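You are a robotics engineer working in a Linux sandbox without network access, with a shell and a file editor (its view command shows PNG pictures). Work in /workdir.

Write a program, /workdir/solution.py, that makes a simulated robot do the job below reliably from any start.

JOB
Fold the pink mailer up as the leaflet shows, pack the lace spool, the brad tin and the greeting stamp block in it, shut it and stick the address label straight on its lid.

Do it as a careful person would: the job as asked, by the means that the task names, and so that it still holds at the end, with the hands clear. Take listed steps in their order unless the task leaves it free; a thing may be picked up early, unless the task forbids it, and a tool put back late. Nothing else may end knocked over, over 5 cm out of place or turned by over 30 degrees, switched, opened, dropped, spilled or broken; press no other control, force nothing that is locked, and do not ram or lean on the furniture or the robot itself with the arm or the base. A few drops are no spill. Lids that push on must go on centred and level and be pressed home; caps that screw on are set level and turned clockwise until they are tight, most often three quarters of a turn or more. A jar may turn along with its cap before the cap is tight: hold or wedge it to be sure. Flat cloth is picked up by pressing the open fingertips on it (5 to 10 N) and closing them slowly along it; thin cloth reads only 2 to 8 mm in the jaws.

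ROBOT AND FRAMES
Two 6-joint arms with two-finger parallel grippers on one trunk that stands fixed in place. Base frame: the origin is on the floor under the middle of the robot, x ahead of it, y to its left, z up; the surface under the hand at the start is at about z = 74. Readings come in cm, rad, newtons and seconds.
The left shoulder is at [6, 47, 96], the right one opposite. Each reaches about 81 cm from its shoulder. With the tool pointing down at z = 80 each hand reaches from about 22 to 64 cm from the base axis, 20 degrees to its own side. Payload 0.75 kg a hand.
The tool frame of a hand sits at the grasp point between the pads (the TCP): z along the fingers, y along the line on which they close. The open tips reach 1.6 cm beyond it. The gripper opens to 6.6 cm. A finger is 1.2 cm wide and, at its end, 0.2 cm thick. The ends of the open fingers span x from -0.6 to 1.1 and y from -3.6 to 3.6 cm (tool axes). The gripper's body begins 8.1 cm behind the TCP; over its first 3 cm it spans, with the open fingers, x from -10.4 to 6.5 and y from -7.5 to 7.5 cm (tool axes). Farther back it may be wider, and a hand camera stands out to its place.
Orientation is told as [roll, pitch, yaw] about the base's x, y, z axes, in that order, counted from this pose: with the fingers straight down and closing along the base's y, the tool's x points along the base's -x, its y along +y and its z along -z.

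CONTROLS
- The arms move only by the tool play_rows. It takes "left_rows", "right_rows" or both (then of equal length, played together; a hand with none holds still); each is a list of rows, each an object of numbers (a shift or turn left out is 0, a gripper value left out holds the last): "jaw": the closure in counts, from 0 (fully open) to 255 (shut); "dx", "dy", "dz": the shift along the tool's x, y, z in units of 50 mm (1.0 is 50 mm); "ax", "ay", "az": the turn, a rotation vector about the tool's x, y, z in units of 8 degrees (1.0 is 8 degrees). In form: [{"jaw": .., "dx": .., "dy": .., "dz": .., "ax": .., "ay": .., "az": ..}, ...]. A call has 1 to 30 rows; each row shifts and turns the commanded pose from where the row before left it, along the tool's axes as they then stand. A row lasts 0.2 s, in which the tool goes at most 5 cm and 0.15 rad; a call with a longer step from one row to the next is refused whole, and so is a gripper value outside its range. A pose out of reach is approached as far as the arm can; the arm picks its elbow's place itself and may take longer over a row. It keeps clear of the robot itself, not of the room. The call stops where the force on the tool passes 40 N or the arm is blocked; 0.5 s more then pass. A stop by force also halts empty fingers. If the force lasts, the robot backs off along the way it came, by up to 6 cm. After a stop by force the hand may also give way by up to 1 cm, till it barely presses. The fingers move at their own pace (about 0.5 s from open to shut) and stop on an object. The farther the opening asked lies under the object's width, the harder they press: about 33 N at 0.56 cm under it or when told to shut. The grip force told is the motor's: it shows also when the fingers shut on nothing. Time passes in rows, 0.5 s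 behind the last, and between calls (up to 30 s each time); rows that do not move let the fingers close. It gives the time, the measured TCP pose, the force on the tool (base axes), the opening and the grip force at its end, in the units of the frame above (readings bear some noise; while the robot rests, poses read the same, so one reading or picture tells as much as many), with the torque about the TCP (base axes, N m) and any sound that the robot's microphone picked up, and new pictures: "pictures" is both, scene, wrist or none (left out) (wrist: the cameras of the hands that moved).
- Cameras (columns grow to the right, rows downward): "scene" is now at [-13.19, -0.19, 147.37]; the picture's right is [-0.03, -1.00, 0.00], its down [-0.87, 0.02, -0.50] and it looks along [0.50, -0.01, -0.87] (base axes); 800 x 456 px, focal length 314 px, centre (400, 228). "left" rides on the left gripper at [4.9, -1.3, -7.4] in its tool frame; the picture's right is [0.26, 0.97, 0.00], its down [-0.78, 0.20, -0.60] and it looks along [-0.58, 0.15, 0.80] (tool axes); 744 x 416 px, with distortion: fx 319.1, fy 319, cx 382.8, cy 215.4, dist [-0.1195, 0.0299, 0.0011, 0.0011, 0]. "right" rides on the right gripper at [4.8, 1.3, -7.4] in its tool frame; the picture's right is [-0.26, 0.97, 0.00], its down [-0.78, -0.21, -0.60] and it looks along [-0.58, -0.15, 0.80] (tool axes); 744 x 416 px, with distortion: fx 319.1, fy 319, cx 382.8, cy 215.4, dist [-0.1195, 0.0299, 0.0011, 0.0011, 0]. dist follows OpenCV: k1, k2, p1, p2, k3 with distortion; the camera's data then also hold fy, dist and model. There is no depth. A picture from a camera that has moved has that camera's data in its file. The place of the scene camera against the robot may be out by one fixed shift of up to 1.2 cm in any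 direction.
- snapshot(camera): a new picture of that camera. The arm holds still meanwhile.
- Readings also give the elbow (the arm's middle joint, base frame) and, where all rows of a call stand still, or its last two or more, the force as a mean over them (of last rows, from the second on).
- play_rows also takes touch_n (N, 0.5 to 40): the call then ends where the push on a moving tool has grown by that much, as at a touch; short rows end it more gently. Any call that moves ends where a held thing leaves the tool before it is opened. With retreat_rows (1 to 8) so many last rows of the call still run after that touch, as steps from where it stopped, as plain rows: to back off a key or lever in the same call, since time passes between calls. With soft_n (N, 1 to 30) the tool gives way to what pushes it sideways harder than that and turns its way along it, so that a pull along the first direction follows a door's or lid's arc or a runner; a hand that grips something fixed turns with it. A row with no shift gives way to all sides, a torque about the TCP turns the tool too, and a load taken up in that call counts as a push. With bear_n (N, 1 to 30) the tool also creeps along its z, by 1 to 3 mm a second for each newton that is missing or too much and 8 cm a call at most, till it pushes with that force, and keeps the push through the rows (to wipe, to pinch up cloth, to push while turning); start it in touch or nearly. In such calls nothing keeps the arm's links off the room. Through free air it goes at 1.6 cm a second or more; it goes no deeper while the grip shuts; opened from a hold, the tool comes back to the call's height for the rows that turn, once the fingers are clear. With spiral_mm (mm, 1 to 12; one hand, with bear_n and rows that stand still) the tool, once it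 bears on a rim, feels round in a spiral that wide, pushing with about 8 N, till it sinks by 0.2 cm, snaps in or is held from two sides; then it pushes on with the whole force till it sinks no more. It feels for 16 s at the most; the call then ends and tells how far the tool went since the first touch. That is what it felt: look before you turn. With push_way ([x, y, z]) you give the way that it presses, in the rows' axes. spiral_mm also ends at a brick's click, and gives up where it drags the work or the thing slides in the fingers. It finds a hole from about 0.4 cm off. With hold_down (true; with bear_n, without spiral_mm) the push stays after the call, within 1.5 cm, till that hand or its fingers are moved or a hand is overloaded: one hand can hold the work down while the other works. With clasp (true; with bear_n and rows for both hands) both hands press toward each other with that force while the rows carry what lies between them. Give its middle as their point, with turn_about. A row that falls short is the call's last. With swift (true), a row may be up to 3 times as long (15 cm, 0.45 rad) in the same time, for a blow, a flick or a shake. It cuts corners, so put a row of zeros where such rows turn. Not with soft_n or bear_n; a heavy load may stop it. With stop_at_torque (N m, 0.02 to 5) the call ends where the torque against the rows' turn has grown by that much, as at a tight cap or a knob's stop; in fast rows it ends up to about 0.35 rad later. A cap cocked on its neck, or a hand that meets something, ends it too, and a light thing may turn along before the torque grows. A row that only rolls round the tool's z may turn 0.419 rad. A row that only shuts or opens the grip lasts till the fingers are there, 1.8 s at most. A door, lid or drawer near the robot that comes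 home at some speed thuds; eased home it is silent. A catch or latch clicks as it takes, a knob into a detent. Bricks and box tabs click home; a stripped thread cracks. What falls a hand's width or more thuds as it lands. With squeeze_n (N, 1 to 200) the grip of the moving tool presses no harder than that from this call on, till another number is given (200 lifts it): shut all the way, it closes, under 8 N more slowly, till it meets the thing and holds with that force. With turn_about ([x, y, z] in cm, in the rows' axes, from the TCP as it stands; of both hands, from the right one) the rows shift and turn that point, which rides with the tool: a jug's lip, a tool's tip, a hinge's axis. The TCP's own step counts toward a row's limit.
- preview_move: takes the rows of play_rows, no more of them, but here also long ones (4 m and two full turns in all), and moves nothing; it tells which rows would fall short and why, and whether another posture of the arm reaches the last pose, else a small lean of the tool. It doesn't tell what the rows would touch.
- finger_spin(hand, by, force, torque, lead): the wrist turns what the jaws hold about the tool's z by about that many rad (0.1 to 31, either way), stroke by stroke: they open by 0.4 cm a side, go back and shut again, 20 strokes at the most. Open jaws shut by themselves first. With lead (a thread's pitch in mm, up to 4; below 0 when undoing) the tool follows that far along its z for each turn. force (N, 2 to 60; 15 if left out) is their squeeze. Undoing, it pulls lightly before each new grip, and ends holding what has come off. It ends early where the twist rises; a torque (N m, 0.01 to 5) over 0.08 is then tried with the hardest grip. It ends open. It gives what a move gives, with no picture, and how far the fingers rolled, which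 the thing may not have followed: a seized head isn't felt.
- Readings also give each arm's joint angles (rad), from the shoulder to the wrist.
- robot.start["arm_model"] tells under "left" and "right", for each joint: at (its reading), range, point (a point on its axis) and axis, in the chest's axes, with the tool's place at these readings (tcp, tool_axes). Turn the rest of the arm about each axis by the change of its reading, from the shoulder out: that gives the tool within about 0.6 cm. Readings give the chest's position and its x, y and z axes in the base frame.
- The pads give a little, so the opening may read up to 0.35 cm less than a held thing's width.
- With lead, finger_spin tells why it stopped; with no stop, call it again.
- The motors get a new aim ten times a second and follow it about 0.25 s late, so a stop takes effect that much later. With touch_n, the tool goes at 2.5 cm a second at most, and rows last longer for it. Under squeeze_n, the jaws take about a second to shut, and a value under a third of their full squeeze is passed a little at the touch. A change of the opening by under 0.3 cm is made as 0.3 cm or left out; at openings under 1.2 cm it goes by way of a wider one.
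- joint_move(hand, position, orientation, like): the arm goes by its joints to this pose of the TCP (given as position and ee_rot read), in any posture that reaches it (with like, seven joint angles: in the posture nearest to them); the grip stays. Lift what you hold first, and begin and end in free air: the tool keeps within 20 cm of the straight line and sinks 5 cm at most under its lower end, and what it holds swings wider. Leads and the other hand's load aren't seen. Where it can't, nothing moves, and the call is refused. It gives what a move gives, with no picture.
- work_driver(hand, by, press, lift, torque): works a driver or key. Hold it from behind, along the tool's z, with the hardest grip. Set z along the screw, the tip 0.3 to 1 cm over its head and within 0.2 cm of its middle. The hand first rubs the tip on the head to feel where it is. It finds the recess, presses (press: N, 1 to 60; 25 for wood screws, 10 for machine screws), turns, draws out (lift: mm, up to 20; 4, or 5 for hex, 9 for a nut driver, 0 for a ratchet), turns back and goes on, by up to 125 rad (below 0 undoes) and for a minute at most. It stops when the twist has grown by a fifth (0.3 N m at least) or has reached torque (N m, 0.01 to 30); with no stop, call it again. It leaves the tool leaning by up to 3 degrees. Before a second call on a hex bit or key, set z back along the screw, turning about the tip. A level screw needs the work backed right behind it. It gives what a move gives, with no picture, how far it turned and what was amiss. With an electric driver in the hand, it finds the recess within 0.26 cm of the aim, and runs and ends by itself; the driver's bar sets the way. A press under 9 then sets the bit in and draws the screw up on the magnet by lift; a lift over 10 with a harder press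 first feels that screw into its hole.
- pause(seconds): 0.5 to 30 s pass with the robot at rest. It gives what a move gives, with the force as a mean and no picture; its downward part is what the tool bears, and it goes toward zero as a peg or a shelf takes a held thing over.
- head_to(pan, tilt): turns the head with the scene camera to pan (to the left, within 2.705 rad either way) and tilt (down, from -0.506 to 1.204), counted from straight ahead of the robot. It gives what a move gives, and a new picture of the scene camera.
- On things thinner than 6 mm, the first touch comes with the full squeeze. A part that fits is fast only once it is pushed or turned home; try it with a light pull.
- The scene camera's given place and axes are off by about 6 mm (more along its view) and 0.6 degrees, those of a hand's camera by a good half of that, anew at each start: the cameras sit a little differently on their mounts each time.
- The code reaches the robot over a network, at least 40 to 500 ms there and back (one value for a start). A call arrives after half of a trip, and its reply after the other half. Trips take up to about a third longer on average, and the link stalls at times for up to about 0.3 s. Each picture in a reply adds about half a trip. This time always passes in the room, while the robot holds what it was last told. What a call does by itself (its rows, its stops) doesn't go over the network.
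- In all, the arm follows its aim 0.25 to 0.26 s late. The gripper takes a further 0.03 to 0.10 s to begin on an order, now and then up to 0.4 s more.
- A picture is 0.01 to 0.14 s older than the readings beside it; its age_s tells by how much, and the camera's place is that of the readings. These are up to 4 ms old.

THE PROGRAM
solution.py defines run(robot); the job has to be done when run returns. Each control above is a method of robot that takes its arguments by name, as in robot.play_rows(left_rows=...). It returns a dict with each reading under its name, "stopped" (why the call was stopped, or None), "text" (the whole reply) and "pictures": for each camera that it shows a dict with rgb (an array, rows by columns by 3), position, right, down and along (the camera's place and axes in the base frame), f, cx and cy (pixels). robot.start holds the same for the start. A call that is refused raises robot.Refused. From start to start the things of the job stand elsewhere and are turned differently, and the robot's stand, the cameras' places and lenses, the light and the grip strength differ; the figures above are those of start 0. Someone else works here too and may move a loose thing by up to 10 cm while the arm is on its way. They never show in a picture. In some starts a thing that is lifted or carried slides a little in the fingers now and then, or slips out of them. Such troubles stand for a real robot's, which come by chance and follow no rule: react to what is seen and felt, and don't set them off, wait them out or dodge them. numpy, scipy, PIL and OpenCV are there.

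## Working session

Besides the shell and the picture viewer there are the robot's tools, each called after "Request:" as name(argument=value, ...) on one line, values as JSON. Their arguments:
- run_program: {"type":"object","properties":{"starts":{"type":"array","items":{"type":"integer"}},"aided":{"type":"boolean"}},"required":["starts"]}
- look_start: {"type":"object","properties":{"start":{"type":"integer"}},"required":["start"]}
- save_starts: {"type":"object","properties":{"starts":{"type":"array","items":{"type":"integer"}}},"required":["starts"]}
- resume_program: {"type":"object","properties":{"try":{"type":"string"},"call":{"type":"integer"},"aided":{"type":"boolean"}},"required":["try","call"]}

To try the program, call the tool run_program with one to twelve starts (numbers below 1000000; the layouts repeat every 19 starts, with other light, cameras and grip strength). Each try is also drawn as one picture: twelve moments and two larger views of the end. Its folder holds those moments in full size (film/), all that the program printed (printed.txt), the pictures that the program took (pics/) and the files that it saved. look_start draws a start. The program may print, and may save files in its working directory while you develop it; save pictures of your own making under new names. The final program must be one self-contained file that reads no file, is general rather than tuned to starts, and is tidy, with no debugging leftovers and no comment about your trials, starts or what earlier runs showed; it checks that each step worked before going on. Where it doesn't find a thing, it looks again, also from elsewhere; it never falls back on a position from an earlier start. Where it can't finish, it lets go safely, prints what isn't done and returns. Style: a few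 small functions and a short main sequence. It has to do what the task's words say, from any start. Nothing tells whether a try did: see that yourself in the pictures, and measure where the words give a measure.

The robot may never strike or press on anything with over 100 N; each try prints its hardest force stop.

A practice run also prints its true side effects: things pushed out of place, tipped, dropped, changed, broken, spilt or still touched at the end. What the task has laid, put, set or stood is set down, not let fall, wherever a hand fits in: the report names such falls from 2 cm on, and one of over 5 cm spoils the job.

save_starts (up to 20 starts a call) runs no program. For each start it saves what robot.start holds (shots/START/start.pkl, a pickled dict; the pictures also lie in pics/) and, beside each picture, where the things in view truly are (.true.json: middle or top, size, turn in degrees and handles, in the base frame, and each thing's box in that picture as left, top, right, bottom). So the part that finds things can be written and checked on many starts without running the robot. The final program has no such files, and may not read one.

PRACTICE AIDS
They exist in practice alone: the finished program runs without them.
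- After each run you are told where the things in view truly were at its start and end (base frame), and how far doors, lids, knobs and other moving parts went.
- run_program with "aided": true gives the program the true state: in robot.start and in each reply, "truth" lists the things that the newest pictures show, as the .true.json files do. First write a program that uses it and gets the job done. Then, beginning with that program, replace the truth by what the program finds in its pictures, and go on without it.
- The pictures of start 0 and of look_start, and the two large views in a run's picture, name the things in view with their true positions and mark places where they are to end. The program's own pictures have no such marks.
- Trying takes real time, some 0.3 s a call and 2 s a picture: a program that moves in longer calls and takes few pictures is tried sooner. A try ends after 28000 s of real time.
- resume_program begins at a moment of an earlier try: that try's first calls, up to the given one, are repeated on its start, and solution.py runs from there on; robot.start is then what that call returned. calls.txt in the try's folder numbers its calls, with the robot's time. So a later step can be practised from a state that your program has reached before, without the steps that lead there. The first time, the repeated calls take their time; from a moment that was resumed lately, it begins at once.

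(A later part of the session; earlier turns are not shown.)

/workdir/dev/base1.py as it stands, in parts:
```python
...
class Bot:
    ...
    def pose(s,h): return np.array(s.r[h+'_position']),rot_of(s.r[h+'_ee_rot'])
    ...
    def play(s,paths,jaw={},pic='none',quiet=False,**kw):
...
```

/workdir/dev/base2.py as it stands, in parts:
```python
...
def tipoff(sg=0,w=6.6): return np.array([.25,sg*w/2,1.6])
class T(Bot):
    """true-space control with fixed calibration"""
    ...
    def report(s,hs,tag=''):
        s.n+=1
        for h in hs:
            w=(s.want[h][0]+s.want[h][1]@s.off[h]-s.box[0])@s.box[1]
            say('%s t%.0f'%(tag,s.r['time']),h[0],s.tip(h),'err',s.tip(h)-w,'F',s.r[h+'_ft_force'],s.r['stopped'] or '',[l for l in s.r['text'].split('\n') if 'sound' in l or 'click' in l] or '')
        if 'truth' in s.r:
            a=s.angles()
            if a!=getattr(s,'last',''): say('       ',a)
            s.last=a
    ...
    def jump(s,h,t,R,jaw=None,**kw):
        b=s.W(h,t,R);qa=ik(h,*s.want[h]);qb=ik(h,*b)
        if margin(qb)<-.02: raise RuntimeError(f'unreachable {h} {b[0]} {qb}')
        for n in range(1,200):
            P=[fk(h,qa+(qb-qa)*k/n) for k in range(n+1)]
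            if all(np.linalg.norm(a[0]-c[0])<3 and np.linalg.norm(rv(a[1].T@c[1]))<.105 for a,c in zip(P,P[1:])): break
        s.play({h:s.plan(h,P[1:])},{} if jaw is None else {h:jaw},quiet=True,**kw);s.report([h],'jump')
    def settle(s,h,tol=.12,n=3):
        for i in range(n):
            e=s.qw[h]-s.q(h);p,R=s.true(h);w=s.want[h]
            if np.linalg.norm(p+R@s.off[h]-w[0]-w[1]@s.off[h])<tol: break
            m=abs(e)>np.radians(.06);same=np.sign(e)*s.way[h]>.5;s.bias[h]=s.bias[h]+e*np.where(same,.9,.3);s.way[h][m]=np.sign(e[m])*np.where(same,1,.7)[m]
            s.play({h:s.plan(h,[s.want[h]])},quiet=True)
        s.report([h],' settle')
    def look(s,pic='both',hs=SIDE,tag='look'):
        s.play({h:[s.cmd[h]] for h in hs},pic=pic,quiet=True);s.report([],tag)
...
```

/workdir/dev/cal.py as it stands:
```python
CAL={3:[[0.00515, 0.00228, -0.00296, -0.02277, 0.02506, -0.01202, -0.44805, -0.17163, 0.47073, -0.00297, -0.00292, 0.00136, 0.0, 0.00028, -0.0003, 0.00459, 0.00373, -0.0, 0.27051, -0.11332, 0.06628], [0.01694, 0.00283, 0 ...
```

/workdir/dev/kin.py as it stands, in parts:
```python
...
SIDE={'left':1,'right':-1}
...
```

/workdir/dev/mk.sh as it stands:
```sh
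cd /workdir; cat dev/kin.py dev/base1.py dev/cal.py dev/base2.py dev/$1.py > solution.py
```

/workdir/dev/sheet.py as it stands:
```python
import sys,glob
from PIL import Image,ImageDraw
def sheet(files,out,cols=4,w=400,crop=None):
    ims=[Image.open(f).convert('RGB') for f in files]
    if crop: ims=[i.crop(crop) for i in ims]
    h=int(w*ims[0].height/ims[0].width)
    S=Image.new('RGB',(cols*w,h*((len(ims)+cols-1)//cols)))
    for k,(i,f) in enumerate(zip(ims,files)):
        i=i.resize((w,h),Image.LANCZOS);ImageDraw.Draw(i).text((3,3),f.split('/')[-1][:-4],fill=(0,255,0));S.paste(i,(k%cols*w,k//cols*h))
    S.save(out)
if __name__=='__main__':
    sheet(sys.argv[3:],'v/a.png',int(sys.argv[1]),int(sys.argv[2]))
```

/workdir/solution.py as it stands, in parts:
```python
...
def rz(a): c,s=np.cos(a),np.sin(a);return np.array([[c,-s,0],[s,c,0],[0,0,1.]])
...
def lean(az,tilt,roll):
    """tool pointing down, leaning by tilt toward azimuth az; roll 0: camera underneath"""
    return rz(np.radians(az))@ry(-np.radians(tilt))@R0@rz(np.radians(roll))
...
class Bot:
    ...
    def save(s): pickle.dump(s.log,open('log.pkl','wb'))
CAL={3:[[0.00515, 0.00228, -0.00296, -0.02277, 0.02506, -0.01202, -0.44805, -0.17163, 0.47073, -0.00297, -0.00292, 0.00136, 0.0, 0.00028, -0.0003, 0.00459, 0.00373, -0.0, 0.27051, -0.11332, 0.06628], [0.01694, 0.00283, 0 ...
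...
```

```bash
cd /workdir; d=$(ls -d runs/* | tail -1); cat $d/out.txt; python3 dev/sheet.py 4 400 $(ls $d/pics/*left.png | tail -12)
```

```text
jump t3 r [ 4.88 -0.1   3.42] err [-0.12 -0.1   0.42] F [2.8, 3.3, -4.1]  
          box [31.2, -2.5, 74.1] -92.0 0
 settle t6 r [5.08 0.15 2.89] err [ 0.08  0.15 -0.11] F [0.3, -0.5, -3.7]  
press t7 r [4.79 0.21 1.07] err [-0.21  0.21  0.07] F [-2.1, -2.7, 1.7]  
press t8 r [4.87 0.21 0.54] err [-0.13  0.21  0.04] F [-3.3, -3.1, 2.5]  
press t9 r [4.53 0.37 0.52] err [-0.47  0.37  0.52] F [-2.9, -6.2, 11.4]  
          box [31.4, -2.2, 74.1] -92.0 0
press t10 r [4.45 0.45 0.51] err [-0.55  0.45  0.71] F [-3.5, -5.3, 12.5]  
          box [31.4, -2.1, 74.1] -92.0 0
jump t18 l [-24.53   0.02   2.61] err [-0.53  0.02 -0.39] F [1.0, 0.5, 1.6]  
          box [31.5, -2.1, 74.1] -92.0 0
 settle t20 l [-23.86   0.22   3.15] err [0.14 0.22 0.15] F [-0.6, 1.5, 2.0]  
          box [31.5, -2.0, 74.1] -92.0 0
down t22 l [-23.32   0.12   0.56] err [ 0.18  0.12 -0.04] F [-2.0, 2.3, 1.4]  
down t23 l [-23.28   0.15   0.37] err [0.22 0.15 0.07] F [-2.1, 2.8, 2.1]  
down t24 l [-23.26   0.14   0.2 ] err [0.24 0.14 0.2 ] F [-6.2, 8.2, 13.6]  
in t26 l [-23.23   0.21   0.25] err [-0.43  0.21  0.2 ] F [-8.9, 12.8, 14.6]  
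in t27 l [-23.21   0.13   0.19] err [-0.81  0.13  0.14] F [-12.5, 18.9, 22.5]  
in t28 l [-23.23   0.16   0.2 ] err [-1.23  0.16  0.15] F [-2.6, 3.4, 8.1] stopped in row 2 (left hand): the force on the tool passed its limit at 42 N (the readings are from after the stop); the commanded pose is now the measured one 
in t29 l [-23.2    0.17   0.22] err [-1.6   0.17  0.17] F [-2.1, 0.7, 3.7] stopped in row 2 (left hand): the force on the tool passed its limit at 48 N (the readings are from after the stop); the commanded pose is now the measured one 
up t31 l [-21.1   -0.25   0.9 ] err [ 0.51 -0.25  0.13] F [1.8, -1.3, -4.5]  
          box [31.6, -2.7, 74.1] -91.0 0
up t33 l [-21.04  -0.25   1.55] err [ 0.52 -0.25  0.15] F [2.7, -0.8, -4.4]  
up t34 l [-20.94  -0.27   2.5 ] err [ 0.51 -0.27  0.24] F [-0.3, 0.3, -4.6]  
up t35 l [-20.68  -0.26   3.54] err [ 0.53 -0.26  0.23] F [0.3, -0.4, -3.0]  
up 20 t37 l [-18.24  -0.37   3.37] err [ 0.49 -0.37 -0.17] F [-1.9, 2.0, 0.6]  
up 25 t38 l [-16.16  -0.27   3.43] err [ 0.42 -0.27 -0.07] F [-3.1, 2.2, 2.9]  
up 40 t39 l [-13.54  -0.37   3.93] err [ 0.39 -0.37 -0.05] F [-2.8, 2.5, 2.0]  
up 60 t40 l [-11.81  -0.53   4.8 ] err [ 0.27 -0.53 -0.08] F [-3.1, 2.4, 1.4]  
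```

```bash
cd /workdir
cat > dev/e5.py <<'EOF'
def run(robot):
    B=T(robot,CAL[3]);B.box=(np.array([31.2,-2.5,74.]),rz(np.radians(-91.7)))
    Rr=lean(150,15,0)
    B.jump('right',[5,0,3],Rr,jaw=255);B.settle('right')
    for z in(1,.5,0.1): B.run({'right':[([5,0,z],Rr)]},.5,tag='press')
    Rl=lean(0,10,-90);B.off['left']=tipoff(-np.sign(Rl[2,1]))
    B.jump('left',[-23.5,0,3],Rl);B.settle('left')
    for z in(.6,.2,-.1): B.run({'left':[([-23.5,0,z],Rl)]},.5,tag='down')
    B.look('wrist',['left'])
    for x in(4,3,2): B.run({'right':[([x,0,0.1],Rr)]},.3,tag='drag')
    B.look('wrist',['left'])
    def arc(a,r): return [-9.8-r*np.cos(np.radians(a)),0,.12+r*np.sin(np.radians(a))]
    for a in(1.5,3,6,10): B.run({'left':[(arc(a,12.6),Rl)]},.2,tag='up',pic='wrist')
    B.save()
EOF
sh dev/mk.sh e5
```

```text
(no output)
```

Request:
run_program(starts=[3], aided=true)

```text
start 3: the program ran to its end; ended at 29 s after 23 calls; force stops 0; side effects: swap box is still touched; swap box left inner is still touched; picture: runs/008_start3/film.png
truly, at the start (base frame, cm): pink mailer middle [31.2, -2.5, 74.1], turned -92.0 degrees; lace spool middle [29.0, 38.9, 75.3], turned 93.0 degrees; pink mailer inside top [31.6, -2.5, 74.3], turned -92.0 degrees; brad tin middle [29.5, 29.5, 75.3], turned -87.0 degrees; greeting stamp block middle [34.2, 34.5, 75.3], turned -87.0 degrees; address label middle [41.0, 34.8, 82.0], turned -87.0 degrees; pink mailer front wall middle [22.4, -2.2, 74.1], turned to 0.0 degrees (shut 90.0, open 0.0); pink mailer left outer wall middle [31.6, 10.0, 74.1], turned to -0.0 degrees (shut 90.0, open 0.0); pink mailer left front ear middle [22.9, 9.3, 74.1], turned to -0.0 degrees (shut 90.0, open 0.0); pink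 mailer left wall top middle [31.7, 13.5, 74.1], turned to 0.0 degrees (shut 90.0, open 0.0); pink mailer back wall middle [40.0, -2.7, 74.1], turned to -0.0 degrees (shut 90.0, open 0.0); pink mailer left back ear middle [40.2, 8.8, 74.1], turned to 0.0 degrees (shut 90.0, open 0.0); pink mailer left inner wall middle [31.8, 16.9, 74.1], turned to 0.0 degrees (shut 90.0, open 0.0); pink mailer right front ear middle [22.2, -13.7, 74.1], turned to -0.0 degrees (shut 90.0, open 0.0); pink mailer right outer wall middle [30.9, -15.0, 74.1], turned to -0.0 degrees (shut 90.0, open 0.0); pink mailer right back ear middle [39.6, -14.2, 74.1], turned to 0.0 degrees (shut 90.0, open 0.0)
truly, at the end (base frame, cm): pink mailer middle [31.8, -1.8, 74.1], turned -93.0 degrees; lace spool middle [29.0, 38.9, 75.3], turned 93.0 degrees; pink mailer inside top [32.2, -1.8, 74.3], turned -93.0 degrees; brad tin middle [29.5, 29.5, 75.3], turned -87.0 degrees; greeting stamp block middle [34.2, 34.5, 75.3], turned -87.0 degrees; address label middle [41.0, 34.8, 82.0], turned -87.0 degrees; pink mailer left inner wall middle [32.9, 17.5, 75.4], turned to 5.4 degrees (shut 90.0, open 0.0); pink mailer left wall top middle [32.7, 14.2, 74.6], turned to 5.7 degrees (shut 90.0, open 0.0); pink mailer left outer wall middle [32.5, 10.7, 74.3], turned to 3.2 degrees (shut 90.0, open 0.0); pink mailer back wall middle [40.6, -2.3, 74.1], turned to -0.0 degrees (shut 90.0, open 0.0); pink mailer right outer wall middle [31.1, -14.3, 74.2], turned to 0.0 degrees (shut 90.0, open 0.0); pink mailer front wall middle [23.0, -1.3, 74.2], turned to 0.0 degrees (shut 90.0, open 0.0); pink mailer right back ear middle [39.8, -13.8, 74.2], turned to 0.0 degrees (shut 90.0, open 0.0); pink mailer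 left front ear middle [23.8, 10.2, 74.2], turned to 0.0 degrees (shut 90.0, open 0.0); pink mailer right front ear middle [22.5, -12.8, 74.2], turned to 0.0 degrees (shut 90.0, open 0.0); pink mailer left back ear middle [41.1, 9.2, 74.2], turned to 0.0 degrees (shut 90.0, open 0.0)
truly, parts that move: pink mailer front wall turns from 90 (shut) to 0 (open) degrees: 0 at the start, 0 to 0 on the way, 0 at the end; pink mailer left outer wall turns from 90 (shut) to 0 (open) degrees: -0 at the start, -0 to 3.2 on the way, 3.2 at the end; pink mailer left front ear turns from 90 (shut) to 0 (open) degrees: -0 at the start, -0 to -0 on the way, 0 at the end; pink mailer left wall top turns from 90 (shut) to 0 (open) degrees: 0 at the start, 0 to 5.7 on the way, 5.7 at the end; pink mailer back wall turns from 90 (shut) to 0 (open) degrees: -0 at the start, -0 to -0 on the way, -0 at the end; pink mailer left back ear turns from 90 (shut) to 0 (open) degrees: 0 at the start, 0 to 0 on the way, 0 at the end; pink mailer left inner wall turns from 90 (shut) to 0 (open) degrees: 0 at the start, 0 to 5.4 on the way, 5.4 at the end; pink mailer right front ear turns from 90 (shut) to 0 (open) degrees: -0 at the start, -0 to -0 on the way, 0 at the end
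```

```bash
cd /workdir; d=$(ls -d runs/* | tail -1); cat $d/out.txt; python3 dev/sheet.py 3 500 $(ls $d/pics/*left.png | tail -6)
```

```text
jump t3 r [ 4.87 -0.14  3.33] err [-0.13 -0.14  0.33] F [3.1, 4.1, -3.6]  
          box [31.2, -2.5, 74.1] -92.0 0
 settle t5 r [ 4.98 -0.04  2.88] err [-0.02 -0.04 -0.12] F [0.3, 0.0, -3.3]  
press t6 r [5.03 0.17 1.03] err [0.03 0.17 0.03] F [-0.1, 0.5, 1.4]  
press t7 r [5.15 0.16 0.47] err [ 0.15  0.16 -0.03] F [-2.0, -1.7, 1.8]  
press t8 r [5.27 0.13 0.2 ] err [0.27 0.13 0.1 ] F [-2.2, -4.6, 6.6]  
jump t11 l [-24.01  -0.04   2.74] err [-0.51 -0.04 -0.26] F [0.6, -1.1, 0.3]  
          box [31.3, -2.4, 74.1] -92.0 0
 settle t14 l [-23.48   0.06   3.  ] err [ 0.02  0.06 -0.  ] F [0.2, -0.5, 2.3]  
down t15 l [-23.62  -0.15   0.4 ] err [-0.12 -0.15 -0.2 ] F [-0.2, 1.6, 1.4]  
down t16 l [-23.64  -0.19   0.15] err [-0.14 -0.19 -0.05] F [-1.9, 3.1, 9.2]  
down t17 l [-23.6   -0.16   0.15] err [-0.1  -0.16  0.25] F [-5.6, 6.5, 18.5]  
          box [31.3, -2.3, 74.1] -92.0 0
drag t19 r [4.23 0.46 0.28] err [0.23 0.46 0.18] F [-2.0, -5.9, 3.8]  
          box [31.5, -1.6, 74.1] -92.0 0
drag t20 r [3.27 0.57 0.21] err [0.27 0.57 0.11] F [-2.9, -9.4, 9.0]  
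          box [31.6, -1.2, 74.1] -92.0 0
drag t22 r [2.44 0.8  0.26] err [0.44 0.8  0.16] F [-3.5, -9.0, 8.7]  
up t24 l [-23.52  -0.1    0.18] err [-1.13 -0.1  -0.27] F [-7.1, 12.7, 7.5]  
          box [31.7, -1.3, 74.1] -92.0 0
up t26 l [-23.21   0.26   0.41] err [-0.83  0.26 -0.37] F [0.8, 5.8, -3.9]  
        low=1  box [31.7, -1.7, 74.1] -93.0 0
up t27 l [-23.08   0.34   1.17] err [-0.75  0.34 -0.27] F [-0.5, 5.5, -3.7]  
        liw=2 lwt=2 low=3  box [31.8, -1.8, 74.1] -93.0 0
up t29 l [-22.95   0.35   2.04] err [-0.74  0.35 -0.27] F [-1.1, 5.8, -4.1]  
        liw=5 lwt=6 low=3  box [31.8, -1.8, 74.1] -93.0 0
```

View /workdir/v/a.png

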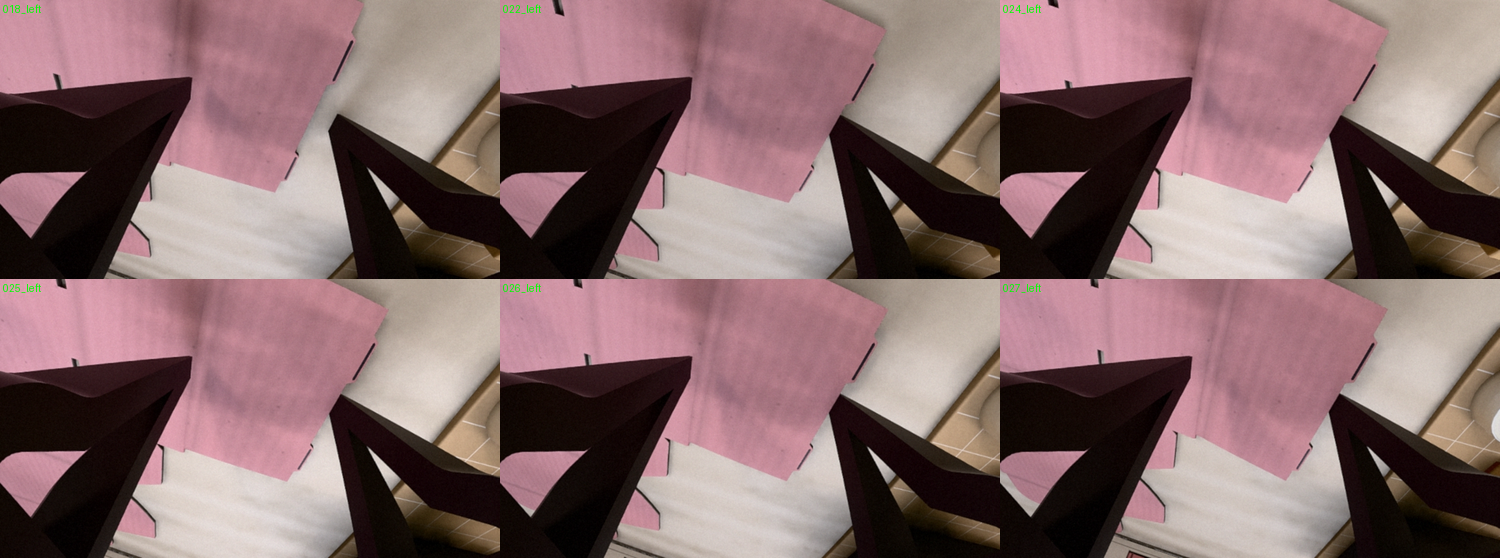

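```bash
cd /workdir; cat > dev/e6.py <<'EOF'
def run(robot):
    B=T(robot,CAL[3]);B.box=(np.array([31.8,-1.8,74.]),rz(np.radians(-93)))
    Rr=lean(150,15,0)
    Rl=lean(0,10,-90);sg=-np.sign(Rl[2,1]);B.off['left']=tipoff(sg)
    B.cmd['left']=B.pose('left');B.play({'left':[B.cmd['left']]},quiet=True)
    def arc(a,r,y=0): return [-9.33-r*np.cos(np.radians(a)),y,.12+r*np.sin(np.radians(a))]
    B.report(SIDE)
    B.run({'left':[(arc(16,12.9),lean(0,25,-90)),(arc(20,12.7),lean(0,42,-90))]},.5,tag='lean',pic='both')
    B.run({'left':[(arc(20,10.5),lean(0,42,-90))]},.5,tag='under',pic='both')
    for a in(45,70,90,110,130):
        L=lambda a:lean(0,max(-10,min(42,100-a*1.2)),-90)
        B.run({'left':[(arc(b,9),L(b)) for b in np.arange(a-25,a+1,5)]},1,tag='fold %d'%a,pic='wrist')
        B.run({'left':[(arc(b,9),L(b)) for b in np.arange(a,max(a-60,19),-5)]},1,tag='back',pic='wrist')
        robot.pause(seconds=5);B.look('none',['left'])
    B.save()
EOF
sh dev/mk.sh e6; tail -2 runs/008_start3/calls.txt
```

```text
22 26.9 s play_rows
23 28.6 s play_rows
```

Request:
resume_program(try="008_start3", call=23, aided=true)

```text
start 3: the program crashed; ended at 67 s after 13 calls; force stops 0; side effects: swap box is still touched; picture: runs/009_start3/film.png
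truly, at the start (base frame, cm): pink mailer middle [31.2, -2.5, 74.1], turned -92.0 degrees; lace spool middle [29.0, 38.9, 75.3], turned 93.0 degrees; pink mailer inside top [31.6, -2.5, 74.3], turned -92.0 degrees; brad tin middle [29.5, 29.5, 75.3], turned -87.0 degrees; greeting stamp block middle [34.2, 34.5, 75.3], turned -87.0 degrees; address label middle [41.0, 34.8, 82.0], turned -87.0 degrees; pink mailer front wall middle [22.4, -2.2, 74.1], turned to 0.0 degrees (shut 90.0, open 0.0); pink mailer left outer wall middle [31.6, 10.0, 74.1], turned to -0.0 degrees (shut 90.0, open 0.0); pink mailer left front ear middle [22.9, 9.3, 74.1], turned to -0.0 degrees (shut 90.0, open 0.0); pink mailer left wall top middle [31.7, 13.5, 74.1], turned to 0.0 degrees (shut 90.0, open 0.0); pink mailer back wall middle [40.0, -2.7, 74.1], turned to -0.0 degrees (shut 90.0, open 0.0); pink mailer left back ear middle [40.2, 8.8, 74.1], turned to 0.0 degrees (shut 90.0, open 0.0); pink mailer left inner wall middle [31.8, 16.9, 74.1], turned to 0.0 degrees (shut 90.0, open 0.0); pink mailer right front ear middle [22.2, -13.7, 74.1], turned to -0.0 degrees (shut 90.0, open 0.0); pink mailer right outer wall middle [30.9, -15.0, 74.1], turned to -0.0 degrees (shut 90.0, open 0.0); pink mailer right back ear middle [39.6, -14.2, 74.1], turned to 0.0 degrees (shut 90.0, open 0.0)
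truly, at the end (base frame, cm): pink mailer middle [32.4, -2.8, 74.1], turned -94.0 degrees; lace spool middle [29.0, 38.9, 75.3], turned 93.0 degrees; pink mailer inside top [32.8, -2.8, 74.3], turned -94.0 degrees; brad tin middle [29.5, 29.5, 75.3], turned -87.0 degrees; greeting stamp block middle [34.2, 34.5, 75.3], turned -87.0 degrees; address label middle [41.0, 34.8, 82.0], turned -87.0 degrees; pink mailer back wall middle [41.2, -3.4, 74.1], turned to -0.0 degrees (shut 90.0, open 0.0); pink mailer front wall middle [23.7, -2.2, 74.2], turned to 0.0 degrees (shut 90.0, open 0.0); pink mailer right outer wall middle [31.5, -15.3, 74.2], turned to 0.0 degrees (shut 90.0, open 0.0); pink mailer right back ear middle [40.3, -14.9, 74.2], turned to 0.0 degrees (shut 90.0, open 0.0); pink mailer right front ear middle [23.0, -13.7, 74.2], turned to 0.0 degrees (shut 90.0, open 0.0); pink mailer right wall top middle [31.3, -18.8, 74.2], turned to -0.0 degrees (shut 90.0, open 0.0); pink mailer left outer wall middle [33.3, 9.7, 74.2], turned to 0.2 degrees (shut 90.0, open 0.0); pink mailer left back ear middle [41.9, 8.1, 74.2], turned to 0.0 degrees (shut 90.0, open 0.0); pink mailer left wall top middle [33.5, 13.1, 74.2], turned to -0.2 degrees (shut 90.0, open 0.0); pink mailer right inner wall middle [31.1, -22.2, 74.2], turned to -0.0 degrees (shut 90.0, open 0.0)
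truly, parts that move: pink mailer front wall turns from 90 (shut) to 0 (open) degrees: 0 at the start, 0 to 0 on the way, 0 at the end; pink mailer left outer wall turns from 90 (shut) to 0 (open) degrees: -0 at the start, -0 to 3.2 on the way, 0.2 at the end; pink mailer left front ear turns from 90 (shut) to 0 (open) degrees: -0 at the start, -0 to -0 on the way, 0 at the end; pink mailer left wall top turns from 90 (shut) to 0 (open) degrees: 0 at the start, -0.3 to 5.8 on the way, -0.2 at the end; pink mailer back wall turns from 90 (shut) to 0 (open) degrees: -0 at the start, -0 to -0 on the way, -0 at the end; pink mailer left back ear turns from 90 (shut) to 0 (open) degrees: 0 at the start, 0 to 0 on the way, 0 at the end; pink mailer left inner wall turns from 90 (shut) to 0 (open) degrees: 0 at the start, -0.2 to 5.5 on the way, -0.2 at the end; pink mailer right front ear turns from 90 (shut) to 0 (open) degrees: -0 at the start, -0 to -0 on the way, 0 at the end
Traceback (most recent call last):
  File "solution.py", line 170, in run
    B.run({'left':[(arc(b,9),L(b)) for b in np.arange(a,max(a-60,19),-5)]},1,tag='back',pic='wrist')
    ~~~~~^^^^^^^^^^^^^^^^^^^^^^^^^^^^^^^^^^^^^^^^^^^^^^^^^^^^^^^^^^^^^^^^^^^^^^^^^^^^^^^^^^^^^^^^^^^
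  File "solution.py", line 127, in run
    s.play({h:s.plan(h,s.via(h,pts,step)) for h,pts in moves.items()},jaw,pic,quiet=True,**kw);s.report(moves,tag)
    ~~~~~~^^^^^^^^^^^^^^^^^^^^^^^^^^^^^^^^^^^^^^^^^^^^^^^^^^^^^^^^^^^^^^^^^^^^^^^^^^^^^^^^^^^^
  File "solution.py", line 69, in play
    s.r=s.robot.play_rows(**a,pictures=pic if i+30>=n else 'none',**kw)
        ~~~~~~~~~~~~~~~~~^^^^^^^^^^^^^^^^^^^^^^^^^^^^^^^^^^^^^^^^^^^^^^
Refused: row 1 steps farther than a row can; nothing moved
```

```bash
cd /workdir; d=$(ls -d runs/* | tail -1); cat $d/out.txt; python3 dev/sheet.py 4 400 $(ls $d/pics/*left.png | tail -12)
```

```text
 t29 l [-22.22  -0.74   2.12] err [ 0.   -0.01  0.07] F [0.7, 5.3, -4.1]  
 t29 r [2.98 0.28 0.29] err [-0.04  0.02  0.03] F [-0.5, -6.3, 6.8]  
        liw=6 lwt=6 low=3  box [31.8, -1.8, 74.1] -93.0 0
lean t35 l [-19.99  -0.33   5.28] err [ 1.27 -0.33  0.82] F [0.1, -0.1, 2.3]  
          box [31.9, -2.3, 74.1] -94.0 0
under t36 l [-17.95   0.04   4.65] err [1.25 0.04 0.94] F [-1.8, 2.1, 2.1]  
fold 45 t38 l [-14.59  -0.13   7.66] err [ 1.1  -0.13  1.17] F [0.7, 0.0, -3.8]  
back t40 l [-16.42  -0.47   4.02] err [ 1.36 -0.47  0.82] F [0.8, -0.6, 2.5]  
          box [31.9, -2.2, 74.1] -94.0 0
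fold 70 t51 l [-11.77   0.09   9.54] err [0.64 0.09 0.97] F [-2.8, 6.7, 1.2]  
back t55 l [-16.47  -0.38   4.11] err [ 1.32 -0.38  0.91] F [0.6, -0.3, 1.8]  
fold 90 t66 l [-11.23   3.01  12.17] err [-1.9   3.01  3.05] F [1.9, -2.5, 1.6] stopped in row 22 (right hand): the arm was blocked (hand on the other arm); the commanded pose is now the measured one 
          box [32.4, -2.8, 74.1] -94.0 0
```

```bash
cd /workdir; python3 -c "
import importlib
for m in 'mujoco matplotlib numba torch sklearn skimage trimesh pybullet'.split():
    try: importlib.import_module(m);print(m,'yes')
    except Exception as e: print(m,'no')
"; which gcc g++ cc
cat >> dev/base2.py <<'EOF'
class Tap:
    """counts calls and stores the controller state after each"""
    def __init__(s,robot): s._r=robot;s.start=robot.start;s.Refused=robot.Refused;s.n=N0;s.states={};s.B=None
    def keep(s):
        if s.B: s.states[s.n]=pickle.dumps({k:v for k,v in s.B.__dict__.items() if k not in('robot','r','log')});pickle.dump(s.states,open('states.pkl','wb'))
    def __getattr__(s,name):
        def f(**k):
            r=getattr(s._r,name)(**k);s.n+=1;s.keep();return r
        return f
def begin(robot,start,c=None,yaw=None):
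    robot=Tap(robot);B=T(robot,CAL[start]);robot.B=B
    if STATE: B.__dict__.update(pickle.loads(STATE))
    else: B.box=(np.array([*c,74.]),rz(np.radians(yaw)))
    return B
def rebox(B):
    m=B.r['truth'][0];B.box=(np.array([*m['centre'][:2],74.]),rz(np.radians(m['yaw'])))
EOF
sed -i "s/say('%s t%.0f'%(tag,s.r\['time'\])/say('%d %s'%(s.robot.n,tag)/" dev/base2.py
cat > dev/mk.sh <<'EOF'
cd /workdir; cat dev/kin.py dev/base1.py dev/cal.py dev/base2.py dev/$1.py > solution.py
python3 - $2 $3 >> solution.py <<'EOP'
import sys,pickle
if len(sys.argv)>2: print('N0=%s\nSTATE=%r'%(sys.argv[2],pickle.load(open(f'runs/{sys.argv[1]}/states.pkl','rb'))[int(sys.argv[2])]))
else: print('N0=0;STATE=None')
EOP
EOF
cat > dev/e5.py <<'EOF'
def run(robot):
    B=begin(robot,3,[31.2,-2.5],-91.7)
    Rr=lean(160,30,0)
    B.jump('right',[7.5,0,3],Rr,jaw=255);B.settle('right')
    for z in(1,.5,0.2): B.run({'right':[([7.5,0,z],Rr)]},.5,tag='press')
    Rl=lean(0,10,-90);B.off['left']=tipoff(-np.sign(Rl[2,1]))
    B.jump('left',[-23.3,0,3],Rl);B.settle('left')
    for z in(.6,.15): B.run({'left':[([-23.3,0,z],Rl)]},.5,tag='down')
    B.run({'right':[([6,0,0.2],Rr)]},.3,tag='drag');rebox(B)
    def arc(a,r,y=0): return [-9.33-r*np.cos(np.radians(a)),y,.12+r*np.sin(np.radians(a))]
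    B.run({'left':[(arc(3,12.7),Rl),(arc(8,12.4),Rl)]},.2,tag='up')
    B.run({'left':[(arc(10,12.3),lean(0,25,-90))]},.5,tag='lean',pic='both')
    B.run({'left':[(arc(12,12.2),lean(0,42,-90))]},.5,tag='lean',pic='both')
    B.run({'left':[(arc(15,10.5),lean(0,42,-90))]},.5,tag='under',pic='both')
    for a in(45,70,90,110):
        L=lambda a:lean(0,max(0,min(42,100-a*1.2)),-90)
        B.run({'left':[(arc(b,9),L(b)) for b in np.arange(a-25,a+1,5)]},1,tag='fold %d'%a,pic='wrist')
        B.run({'left':[(arc(b,9),L(b)) for b in np.arange(a,max(a-70,14),-5)]},1,tag='back',pic='wrist')
        B.robot.pause(seconds=5);B.look('none',['left'])
    B.save()
EOF
sh dev/mk.sh e5
```

```text
mujoco yes
matplotlib no
numba no
torch no
sklearn no
skimage no
trimesh no
pybullet nowhich: no gcc in (/usr/local/sbin:/usr/local/bin:/usr/sbin:/usr/bin:/sbin:/bin)
which: no g++ in (/usr/local/sbin:/usr/local/bin:/usr/sbin:/usr/bin:/sbin:/bin)
which: no cc in (/usr/local/sbin:/usr/local/bin:/usr/sbin:/usr/bin:/sbin:/bin)
```

Request:
run_program(starts=[3], aided=true)

```text
start 3: the program ran to its end; ended at 90 s after 33 calls; force stops 0; side effects: swap box is still touched; picture: runs/010_start3/film.png
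truly, at the start (base frame, cm): pink mailer middle [31.2, -2.5, 74.1], turned -92.0 degrees; lace spool middle [29.0, 38.9, 75.3], turned 93.0 degrees; pink mailer inside top [31.6, -2.5, 74.3], turned -92.0 degrees; brad tin middle [29.5, 29.5, 75.3], turned -87.0 degrees; greeting stamp block middle [34.2, 34.5, 75.3], turned -87.0 degrees; address label middle [41.0, 34.8, 82.0], turned -87.0 degrees; pink mailer front wall middle [22.4, -2.2, 74.1], turned to 0.0 degrees (shut 90.0, open 0.0); pink mailer left outer wall middle [31.6, 10.0, 74.1], turned to -0.0 degrees (shut 90.0, open 0.0); pink mailer left front ear middle [22.9, 9.3, 74.1], turned to -0.0 degrees (shut 90.0, open 0.0); pink mailer left wall top middle [31.7, 13.5, 74.1], turned to 0.0 degrees (shut 90.0, open 0.0); pink mailer back wall middle [40.0, -2.7, 74.1], turned to -0.0 degrees (shut 90.0, open 0.0); pink mailer left back ear middle [40.2, 8.8, 74.1], turned to 0.0 degrees (shut 90.0, open 0.0); pink mailer left inner wall middle [31.8, 16.9, 74.1], turned to 0.0 degrees (shut 90.0, open 0.0); pink mailer right front ear middle [22.2, -13.7, 74.1], turned to -0.0 degrees (shut 90.0, open 0.0); pink mailer right outer wall middle [30.9, -15.0, 74.1], turned to -0.0 degrees (shut 90.0, open 0.0); pink mailer right back ear middle [39.6, -14.2, 74.1], turned to 0.0 degrees (shut 90.0, open 0.0)
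truly, at the end (base frame, cm): pink mailer middle [32.3, -1.9, 74.1], turned -95.0 degrees; lace spool middle [29.0, 38.9, 75.3], turned 93.0 degrees; pink mailer inside top [32.7, -2.0, 74.3], turned -95.0 degrees; brad tin middle [29.5, 29.5, 75.3], turned -87.0 degrees; greeting stamp block middle [34.2, 34.5, 75.3], turned -87.0 degrees; address label middle [41.0, 34.8, 82.0], turned -87.0 degrees; pink mailer right outer wall middle [31.2, -14.4, 74.2], turned to 0.0 degrees (shut 90.0, open 0.0); pink mailer right wall top middle [30.8, -17.9, 74.2], turned to -0.0 degrees (shut 90.0, open 0.0); pink mailer right front ear middle [22.6, -12.6, 74.2], turned to 0.0 degrees (shut 90.0, open 0.0); pink mailer left wall top middle [33.8, 14.0, 74.2], turned to -0.3 degrees (shut 90.0, open 0.0); pink mailer left outer wall middle [33.5, 10.5, 74.2], turned to 0.3 degrees (shut 90.0, open 0.0); pink mailer right back ear middle [39.9, -14.2, 74.2], turned to 0.0 degrees (shut 90.0, open 0.0); pink mailer left inner wall middle [34.2, 17.4, 74.2], turned to -0.3 degrees (shut 90.0, open 0.0); pink mailer front wall middle [23.6, -1.1, 74.2], turned to 0.1 degrees (shut 90.0, open 0.0); pink mailer back wall middle [41.1, -2.8, 74.1], turned to -0.0 degrees (shut 90.0, open 0.0); pink mailer right inner wall middle [30.5, -21.3, 74.2], turned to -0.0 degrees (shut 90.0, open 0.0)
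truly, parts that move: pink mailer front wall turns from 90 (shut) to 0 (open) degrees: 0 at the start, 0 to 0.1 on the way, 0.1 at the end; pink mailer left outer wall turns from 90 (shut) to 0 (open) degrees: -0 at the start, -0 to 3.6 on the way, 0.3 at the end; pink mailer left front ear turns from 90 (shut) to 0 (open) degrees: -0 at the start, -0 to -0 on the way, 0 at the end; pink mailer left wall top turns from 90 (shut) to 0 (open) degrees: 0 at the start, -0.5 to 11 on the way, -0.3 at the end; pink mailer back wall turns from 90 (shut) to 0 (open) degrees: -0 at the start, -0 to -0 on the way, -0 at the end; pink mailer left back ear turns from 90 (shut) to 0 (open) degrees: 0 at the start, 0 to 0 on the way, 0 at the end; pink mailer left inner wall turns from 90 (shut) to 0 (open) degrees: 0 at the start, -0.3 to 10.9 on the way, -0.3 at the end; pink mailer right front ear turns from 90 (shut) to 0 (open) degrees: -0 at the start, -0 to 0.1 on the way, 0 at the end
```

```bash
cd /workdir; d=$(ls -d runs/* | tail -1); cat $d/out.txt; python3 dev/sheet.py 4 400 $(ls $d/pics/*left.png | tail -12)
```

```text
1 jump r [ 7.49 -0.13  3.12] err [-0.01 -0.13  0.12] F [3.1, 3.3, -3.7]  
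          box [31.2, -2.5, 74.1] -92.0 0
3  settle r [7.43 0.05 2.99] err [-0.07  0.05 -0.01] F [-2.6, -2.0, 1.5]  
4 press r [ 7.37 -0.15  0.87] err [-0.13 -0.15 -0.13] F [-1.3, -2.4, 2.6]  
5 press r [ 7.43 -0.02  0.46] err [-0.07 -0.02 -0.04] F [-1.7, -2.5, 1.9]  
6 press r [7.38 0.06 0.41] err [-0.12  0.06  0.21] F [-4.6, -5.1, 6.1]  
          box [31.3, -2.4, 74.1] -92.0 0
7 jump l [-23.72   0.14   2.43] err [-0.42  0.14 -0.57] F [0.4, -0.5, 1.4]  
10  settle l [-22.96   0.26   3.26] err [0.34 0.26 0.26] F [-3.1, 2.3, 1.9]  
          box [31.3, -2.3, 74.1] -92.0 0
11 down l [-23.29   0.16   0.73] err [0.01 0.16 0.13] F [1.1, -0.5, 2.4]  
12 down l [-23.31   0.15   0.15] err [-0.01  0.15 -0.  ] F [-0.3, -0.4, 1.6]  
13 drag r [6.13 0.56 0.45] err [0.13 0.56 0.25] F [-1.7, -7.4, 8.8]  
          box [31.8, -1.5, 74.1] -92.0 0
14 up l [-22.22   0.45   1.8 ] err [-0.61  0.45 -0.04] F [0.2, 4.3, -3.0]  
        liw=3 lwt=4 low=4  box [32.0, -1.5, 74.1] -94.0 0
15 lean l [-22.14   0.65   2.27] err [-0.69  0.65  0.02] F [3.9, 3.9, -2.3]  
        liw=6 lwt=6 low=3  box [32.1, -1.6, 74.1] -94.0 0
16 lean l [-21.92   0.78   2.58] err [-0.65  0.78 -0.07] F [-0.8, 5.7, 3.4]  
        liw=11 lwt=11  box [32.1, -1.6, 74.1] -94.0 0
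17 under l [-19.34   0.5    3.04] err [0.13 0.5  0.21] F [-2.5, 2.5, 2.3]  
          box [32.3, -2.1, 74.1] -95.0 0
18 fold 45 l [-15.52   0.31   6.73] err [0.17 0.31 0.25] F [0.7, 0.2, -4.0]  
19 back l [-17.94   0.4    2.68] err [0.08 0.4  0.23] F [0.5, -0.5, 2.1]  
          box [32.3, -2.0, 74.1] -95.0 0
22 fold 70 l [-12.22  -0.04   8.71] err [ 0.19 -0.04  0.13] F [-3.4, 3.2, 1.1]  
23 back l [-17.95   0.39   2.75] err [0.08 0.39 0.3 ] F [1.3, -0.2, 2.9]  
26 fold 90 l [-9.29 -0.1   8.85] err [ 0.04 -0.1  -0.27] F [-2.8, 4.9, 0.2]  
27 back l [-17.25   0.04   4.29] err [0.24 0.04 0.36] F [0.5, -0.6, 1.5]  
30 fold 110 l [-7.3   1.23  8.92] err [-1.04  1.23  0.34] F [-5.0, 18.4, 7.0]  
          box [32.4, -2.1, 74.1] -95.0 0
31 back l [-15.56   0.14   6.55] err [0.13 0.14 0.07] F [0.2, -0.6, 1.8]  
          box [32.3, -1.9, 74.1] -95.0 0
```

```bash
cd /workdir; cat > dev/e6.py <<'EOF'
def run(robot):
    B=begin(robot,3)
    def arc(a,r,y=0.3,x=-16): return [x-r*np.cos(np.radians(a)),y,.12+r*np.sin(np.radians(a))]
    Rl=lean(0,10,-90)
    for a in(25,35,45,55,65,75):
        B.run({'left':[(arc(a,6.0+.003*a),Rl)]},.3,tag='up %d'%a,pic='wrist')
    B.run({'left':[(arc(65,8.5),Rl),(arc(45,10),Rl)]},.5,tag='off',pic='wrist')
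    for i in range(3): B.robot.pause(seconds=5);B.look('none',['left'])
    B.save()
EOF
sh dev/mk.sh e6 010_start3 14
```

```text
(no output)
```

Request:
resume_program(try="010_start3", call=14, aided=true)

```text
start 3: the program ran to its end; ended at 53 s after 13 calls; force stops 0; side effects: swap box is still touched; picture: runs/011_start3/film.png
truly, at the start (base frame, cm): pink mailer middle [31.2, -2.5, 74.1], turned -92.0 degrees; lace spool middle [29.0, 38.9, 75.3], turned 93.0 degrees; pink mailer inside top [31.6, -2.5, 74.3], turned -92.0 degrees; brad tin middle [29.5, 29.5, 75.3], turned -87.0 degrees; greeting stamp block middle [34.2, 34.5, 75.3], turned -87.0 degrees; address label middle [41.0, 34.8, 82.0], turned -87.0 degrees; pink mailer front wall middle [22.4, -2.2, 74.1], turned to 0.0 degrees (shut 90.0, open 0.0); pink mailer left outer wall middle [31.6, 10.0, 74.1], turned to -0.0 degrees (shut 90.0, open 0.0); pink mailer left front ear middle [22.9, 9.3, 74.1], turned to -0.0 degrees (shut 90.0, open 0.0); pink mailer left wall top middle [31.7, 13.5, 74.1], turned to 0.0 degrees (shut 90.0, open 0.0); pink mailer back wall middle [40.0, -2.7, 74.1], turned to -0.0 degrees (shut 90.0, open 0.0); pink mailer left back ear middle [40.2, 8.8, 74.1], turned to 0.0 degrees (shut 90.0, open 0.0); pink mailer left inner wall middle [31.8, 16.9, 74.1], turned to 0.0 degrees (shut 90.0, open 0.0); pink mailer right front ear middle [22.2, -13.7, 74.1], turned to -0.0 degrees (shut 90.0, open 0.0); pink mailer right outer wall middle [30.9, -15.0, 74.1], turned to -0.0 degrees (shut 90.0, open 0.0); pink mailer right back ear middle [39.6, -14.2, 74.1], turned to 0.0 degrees (shut 90.0, open 0.0)
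truly, at the end (base frame, cm): pink mailer middle [32.1, -1.4, 74.1], turned -94.0 degrees; lace spool middle [29.0, 38.9, 75.3], turned 93.0 degrees; pink mailer inside top [32.5, -1.4, 74.3], turned -94.0 degrees; brad tin middle [29.5, 29.5, 75.3], turned -87.0 degrees; greeting stamp block middle [34.2, 34.5, 75.3], turned -87.0 degrees; address label middle [41.0, 34.8, 82.0], turned -87.0 degrees; pink mailer right outer wall middle [31.2, -13.9, 74.2], turned to 0.0 degrees (shut 90.0, open 0.0); pink mailer left inner wall middle [33.5, 17.6, 75.8], turned to 6.3 degrees (shut 90.0, open 0.0); pink mailer right wall top middle [31.0, -17.3, 74.2], turned to -0.0 degrees (shut 90.0, open 0.0); pink mailer right front ear middle [22.6, -12.2, 74.2], turned to 0.0 degrees (shut 90.0, open 0.0); pink mailer right back ear middle [39.9, -13.5, 74.2], turned to 0.0 degrees (shut 90.0, open 0.0); pink mailer left wall top middle [33.2, 14.5, 74.3], turned to 21.3 degrees (shut 90.0, open 0.0); pink mailer front wall middle [23.4, -0.8, 74.2], turned to 0.0 degrees (shut 90.0, open 0.0); pink mailer back wall middle [40.9, -2.0, 74.1], turned to -0.0 degrees (shut 90.0, open 0.0); pink mailer left outer wall middle [33.0, 11.1, 74.1], turned to -0.0 degrees (shut 90.0, open 0.0); pink mailer right inner wall middle [30.7, -20.8, 74.2], turned to -0.0 degrees (shut 90.0, open 0.0)
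truly, parts that move: pink mailer front wall turns from 90 (shut) to 0 (open) degrees: 0 at the start, 0 to 0 on the way, 0 at the end; pink mailer left outer wall turns from 90 (shut) to 0 (open) degrees: -0 at the start, -0 to 5.7 on the way, -0 at the end; pink mailer left front ear turns from 90 (shut) to 0 (open) degrees: -0 at the start, -0 to -0 on the way, 0 at the end; pink mailer left wall top turns from 90 (shut) to 0 (open) degrees: 0 at the start, 0 to 49.2 on the way, 21.3 at the end; pink mailer back wall turns from 90 (shut) to 0 (open) degrees: -0 at the start, -0 to -0 on the way, -0 at the end; pink mailer left back ear turns from 90 (shut) to 0 (open) degrees: 0 at the start, 0 to 0 on the way, 0 at the end; pink mailer left inner wall turns from 90 (shut) to 0 (open) degrees: 0 at the start, 0 to 23.6 on the way, 6.3 at the end; pink mailer right front ear turns from 90 (shut) to 0 (open) degrees: -0 at the start, -0 to -0 on the way, 0 at the end
```

```bash
cd /workdir; d=$(ls -d runs/* | tail -1); cat $d/out.txt; python3 dev/sheet.py 4 400 $(ls $d/pics/*left.png | tail -8)
```

```text
15 up 25 l [-22.03   0.65   2.86] err [-0.52  0.35  0.18] F [-0.8, 4.1, -2.8]  
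        liw=6 lwt=6 low=6  box [32.1, -1.5, 74.1] -94.0 0
16 up 35 l [-21.71   0.73   3.64] err [-0.71  0.43  0.02] F [-0.6, 6.3, -2.2]  
        liw=11 lwt=11 low=5  box [32.1, -1.5, 74.1] -94.0 0
17 up 45 l [-21.09   0.79   4.54] err [-0.75  0.49  0.08] F [-1.3, 5.1, -2.0]  
        liw=15 lwt=19 low=4  box [32.2, -1.5, 74.1] -95.0 0
18 up 55 l [-19.87   0.8    5.45] err [-0.34  0.5   0.28] F [-0.3, 4.7, -0.9]  
        liw=16 lwt=37  box [32.2, -1.5, 74.1] -95.0 0
19 up 65 l [-19.02   0.72   6.01] err [-0.4   0.42  0.27] F [-4.1, 8.8, 7.3]  
        liw=16 lwt=46  box [32.2, -1.5, 74.1] -95.0 0
20 up 75 l [-17.9    0.67   6.52] err [-0.29  0.37  0.38] F [-3.9, 8.7, 9.6]  
        liw=24 lwt=49  box [32.2, -1.5, 74.1] -95.0 0
21 off l [-22.68   0.29   7.32] err [ 0.39 -0.01  0.13] F [3.9, -3.8, -2.1]  
        liw=6 lwt=21  box [32.1, -1.5, 74.1] -94.0 0
        liw=6 lwt=21  box [32.1, -1.4, 74.1] -94.0 0
```

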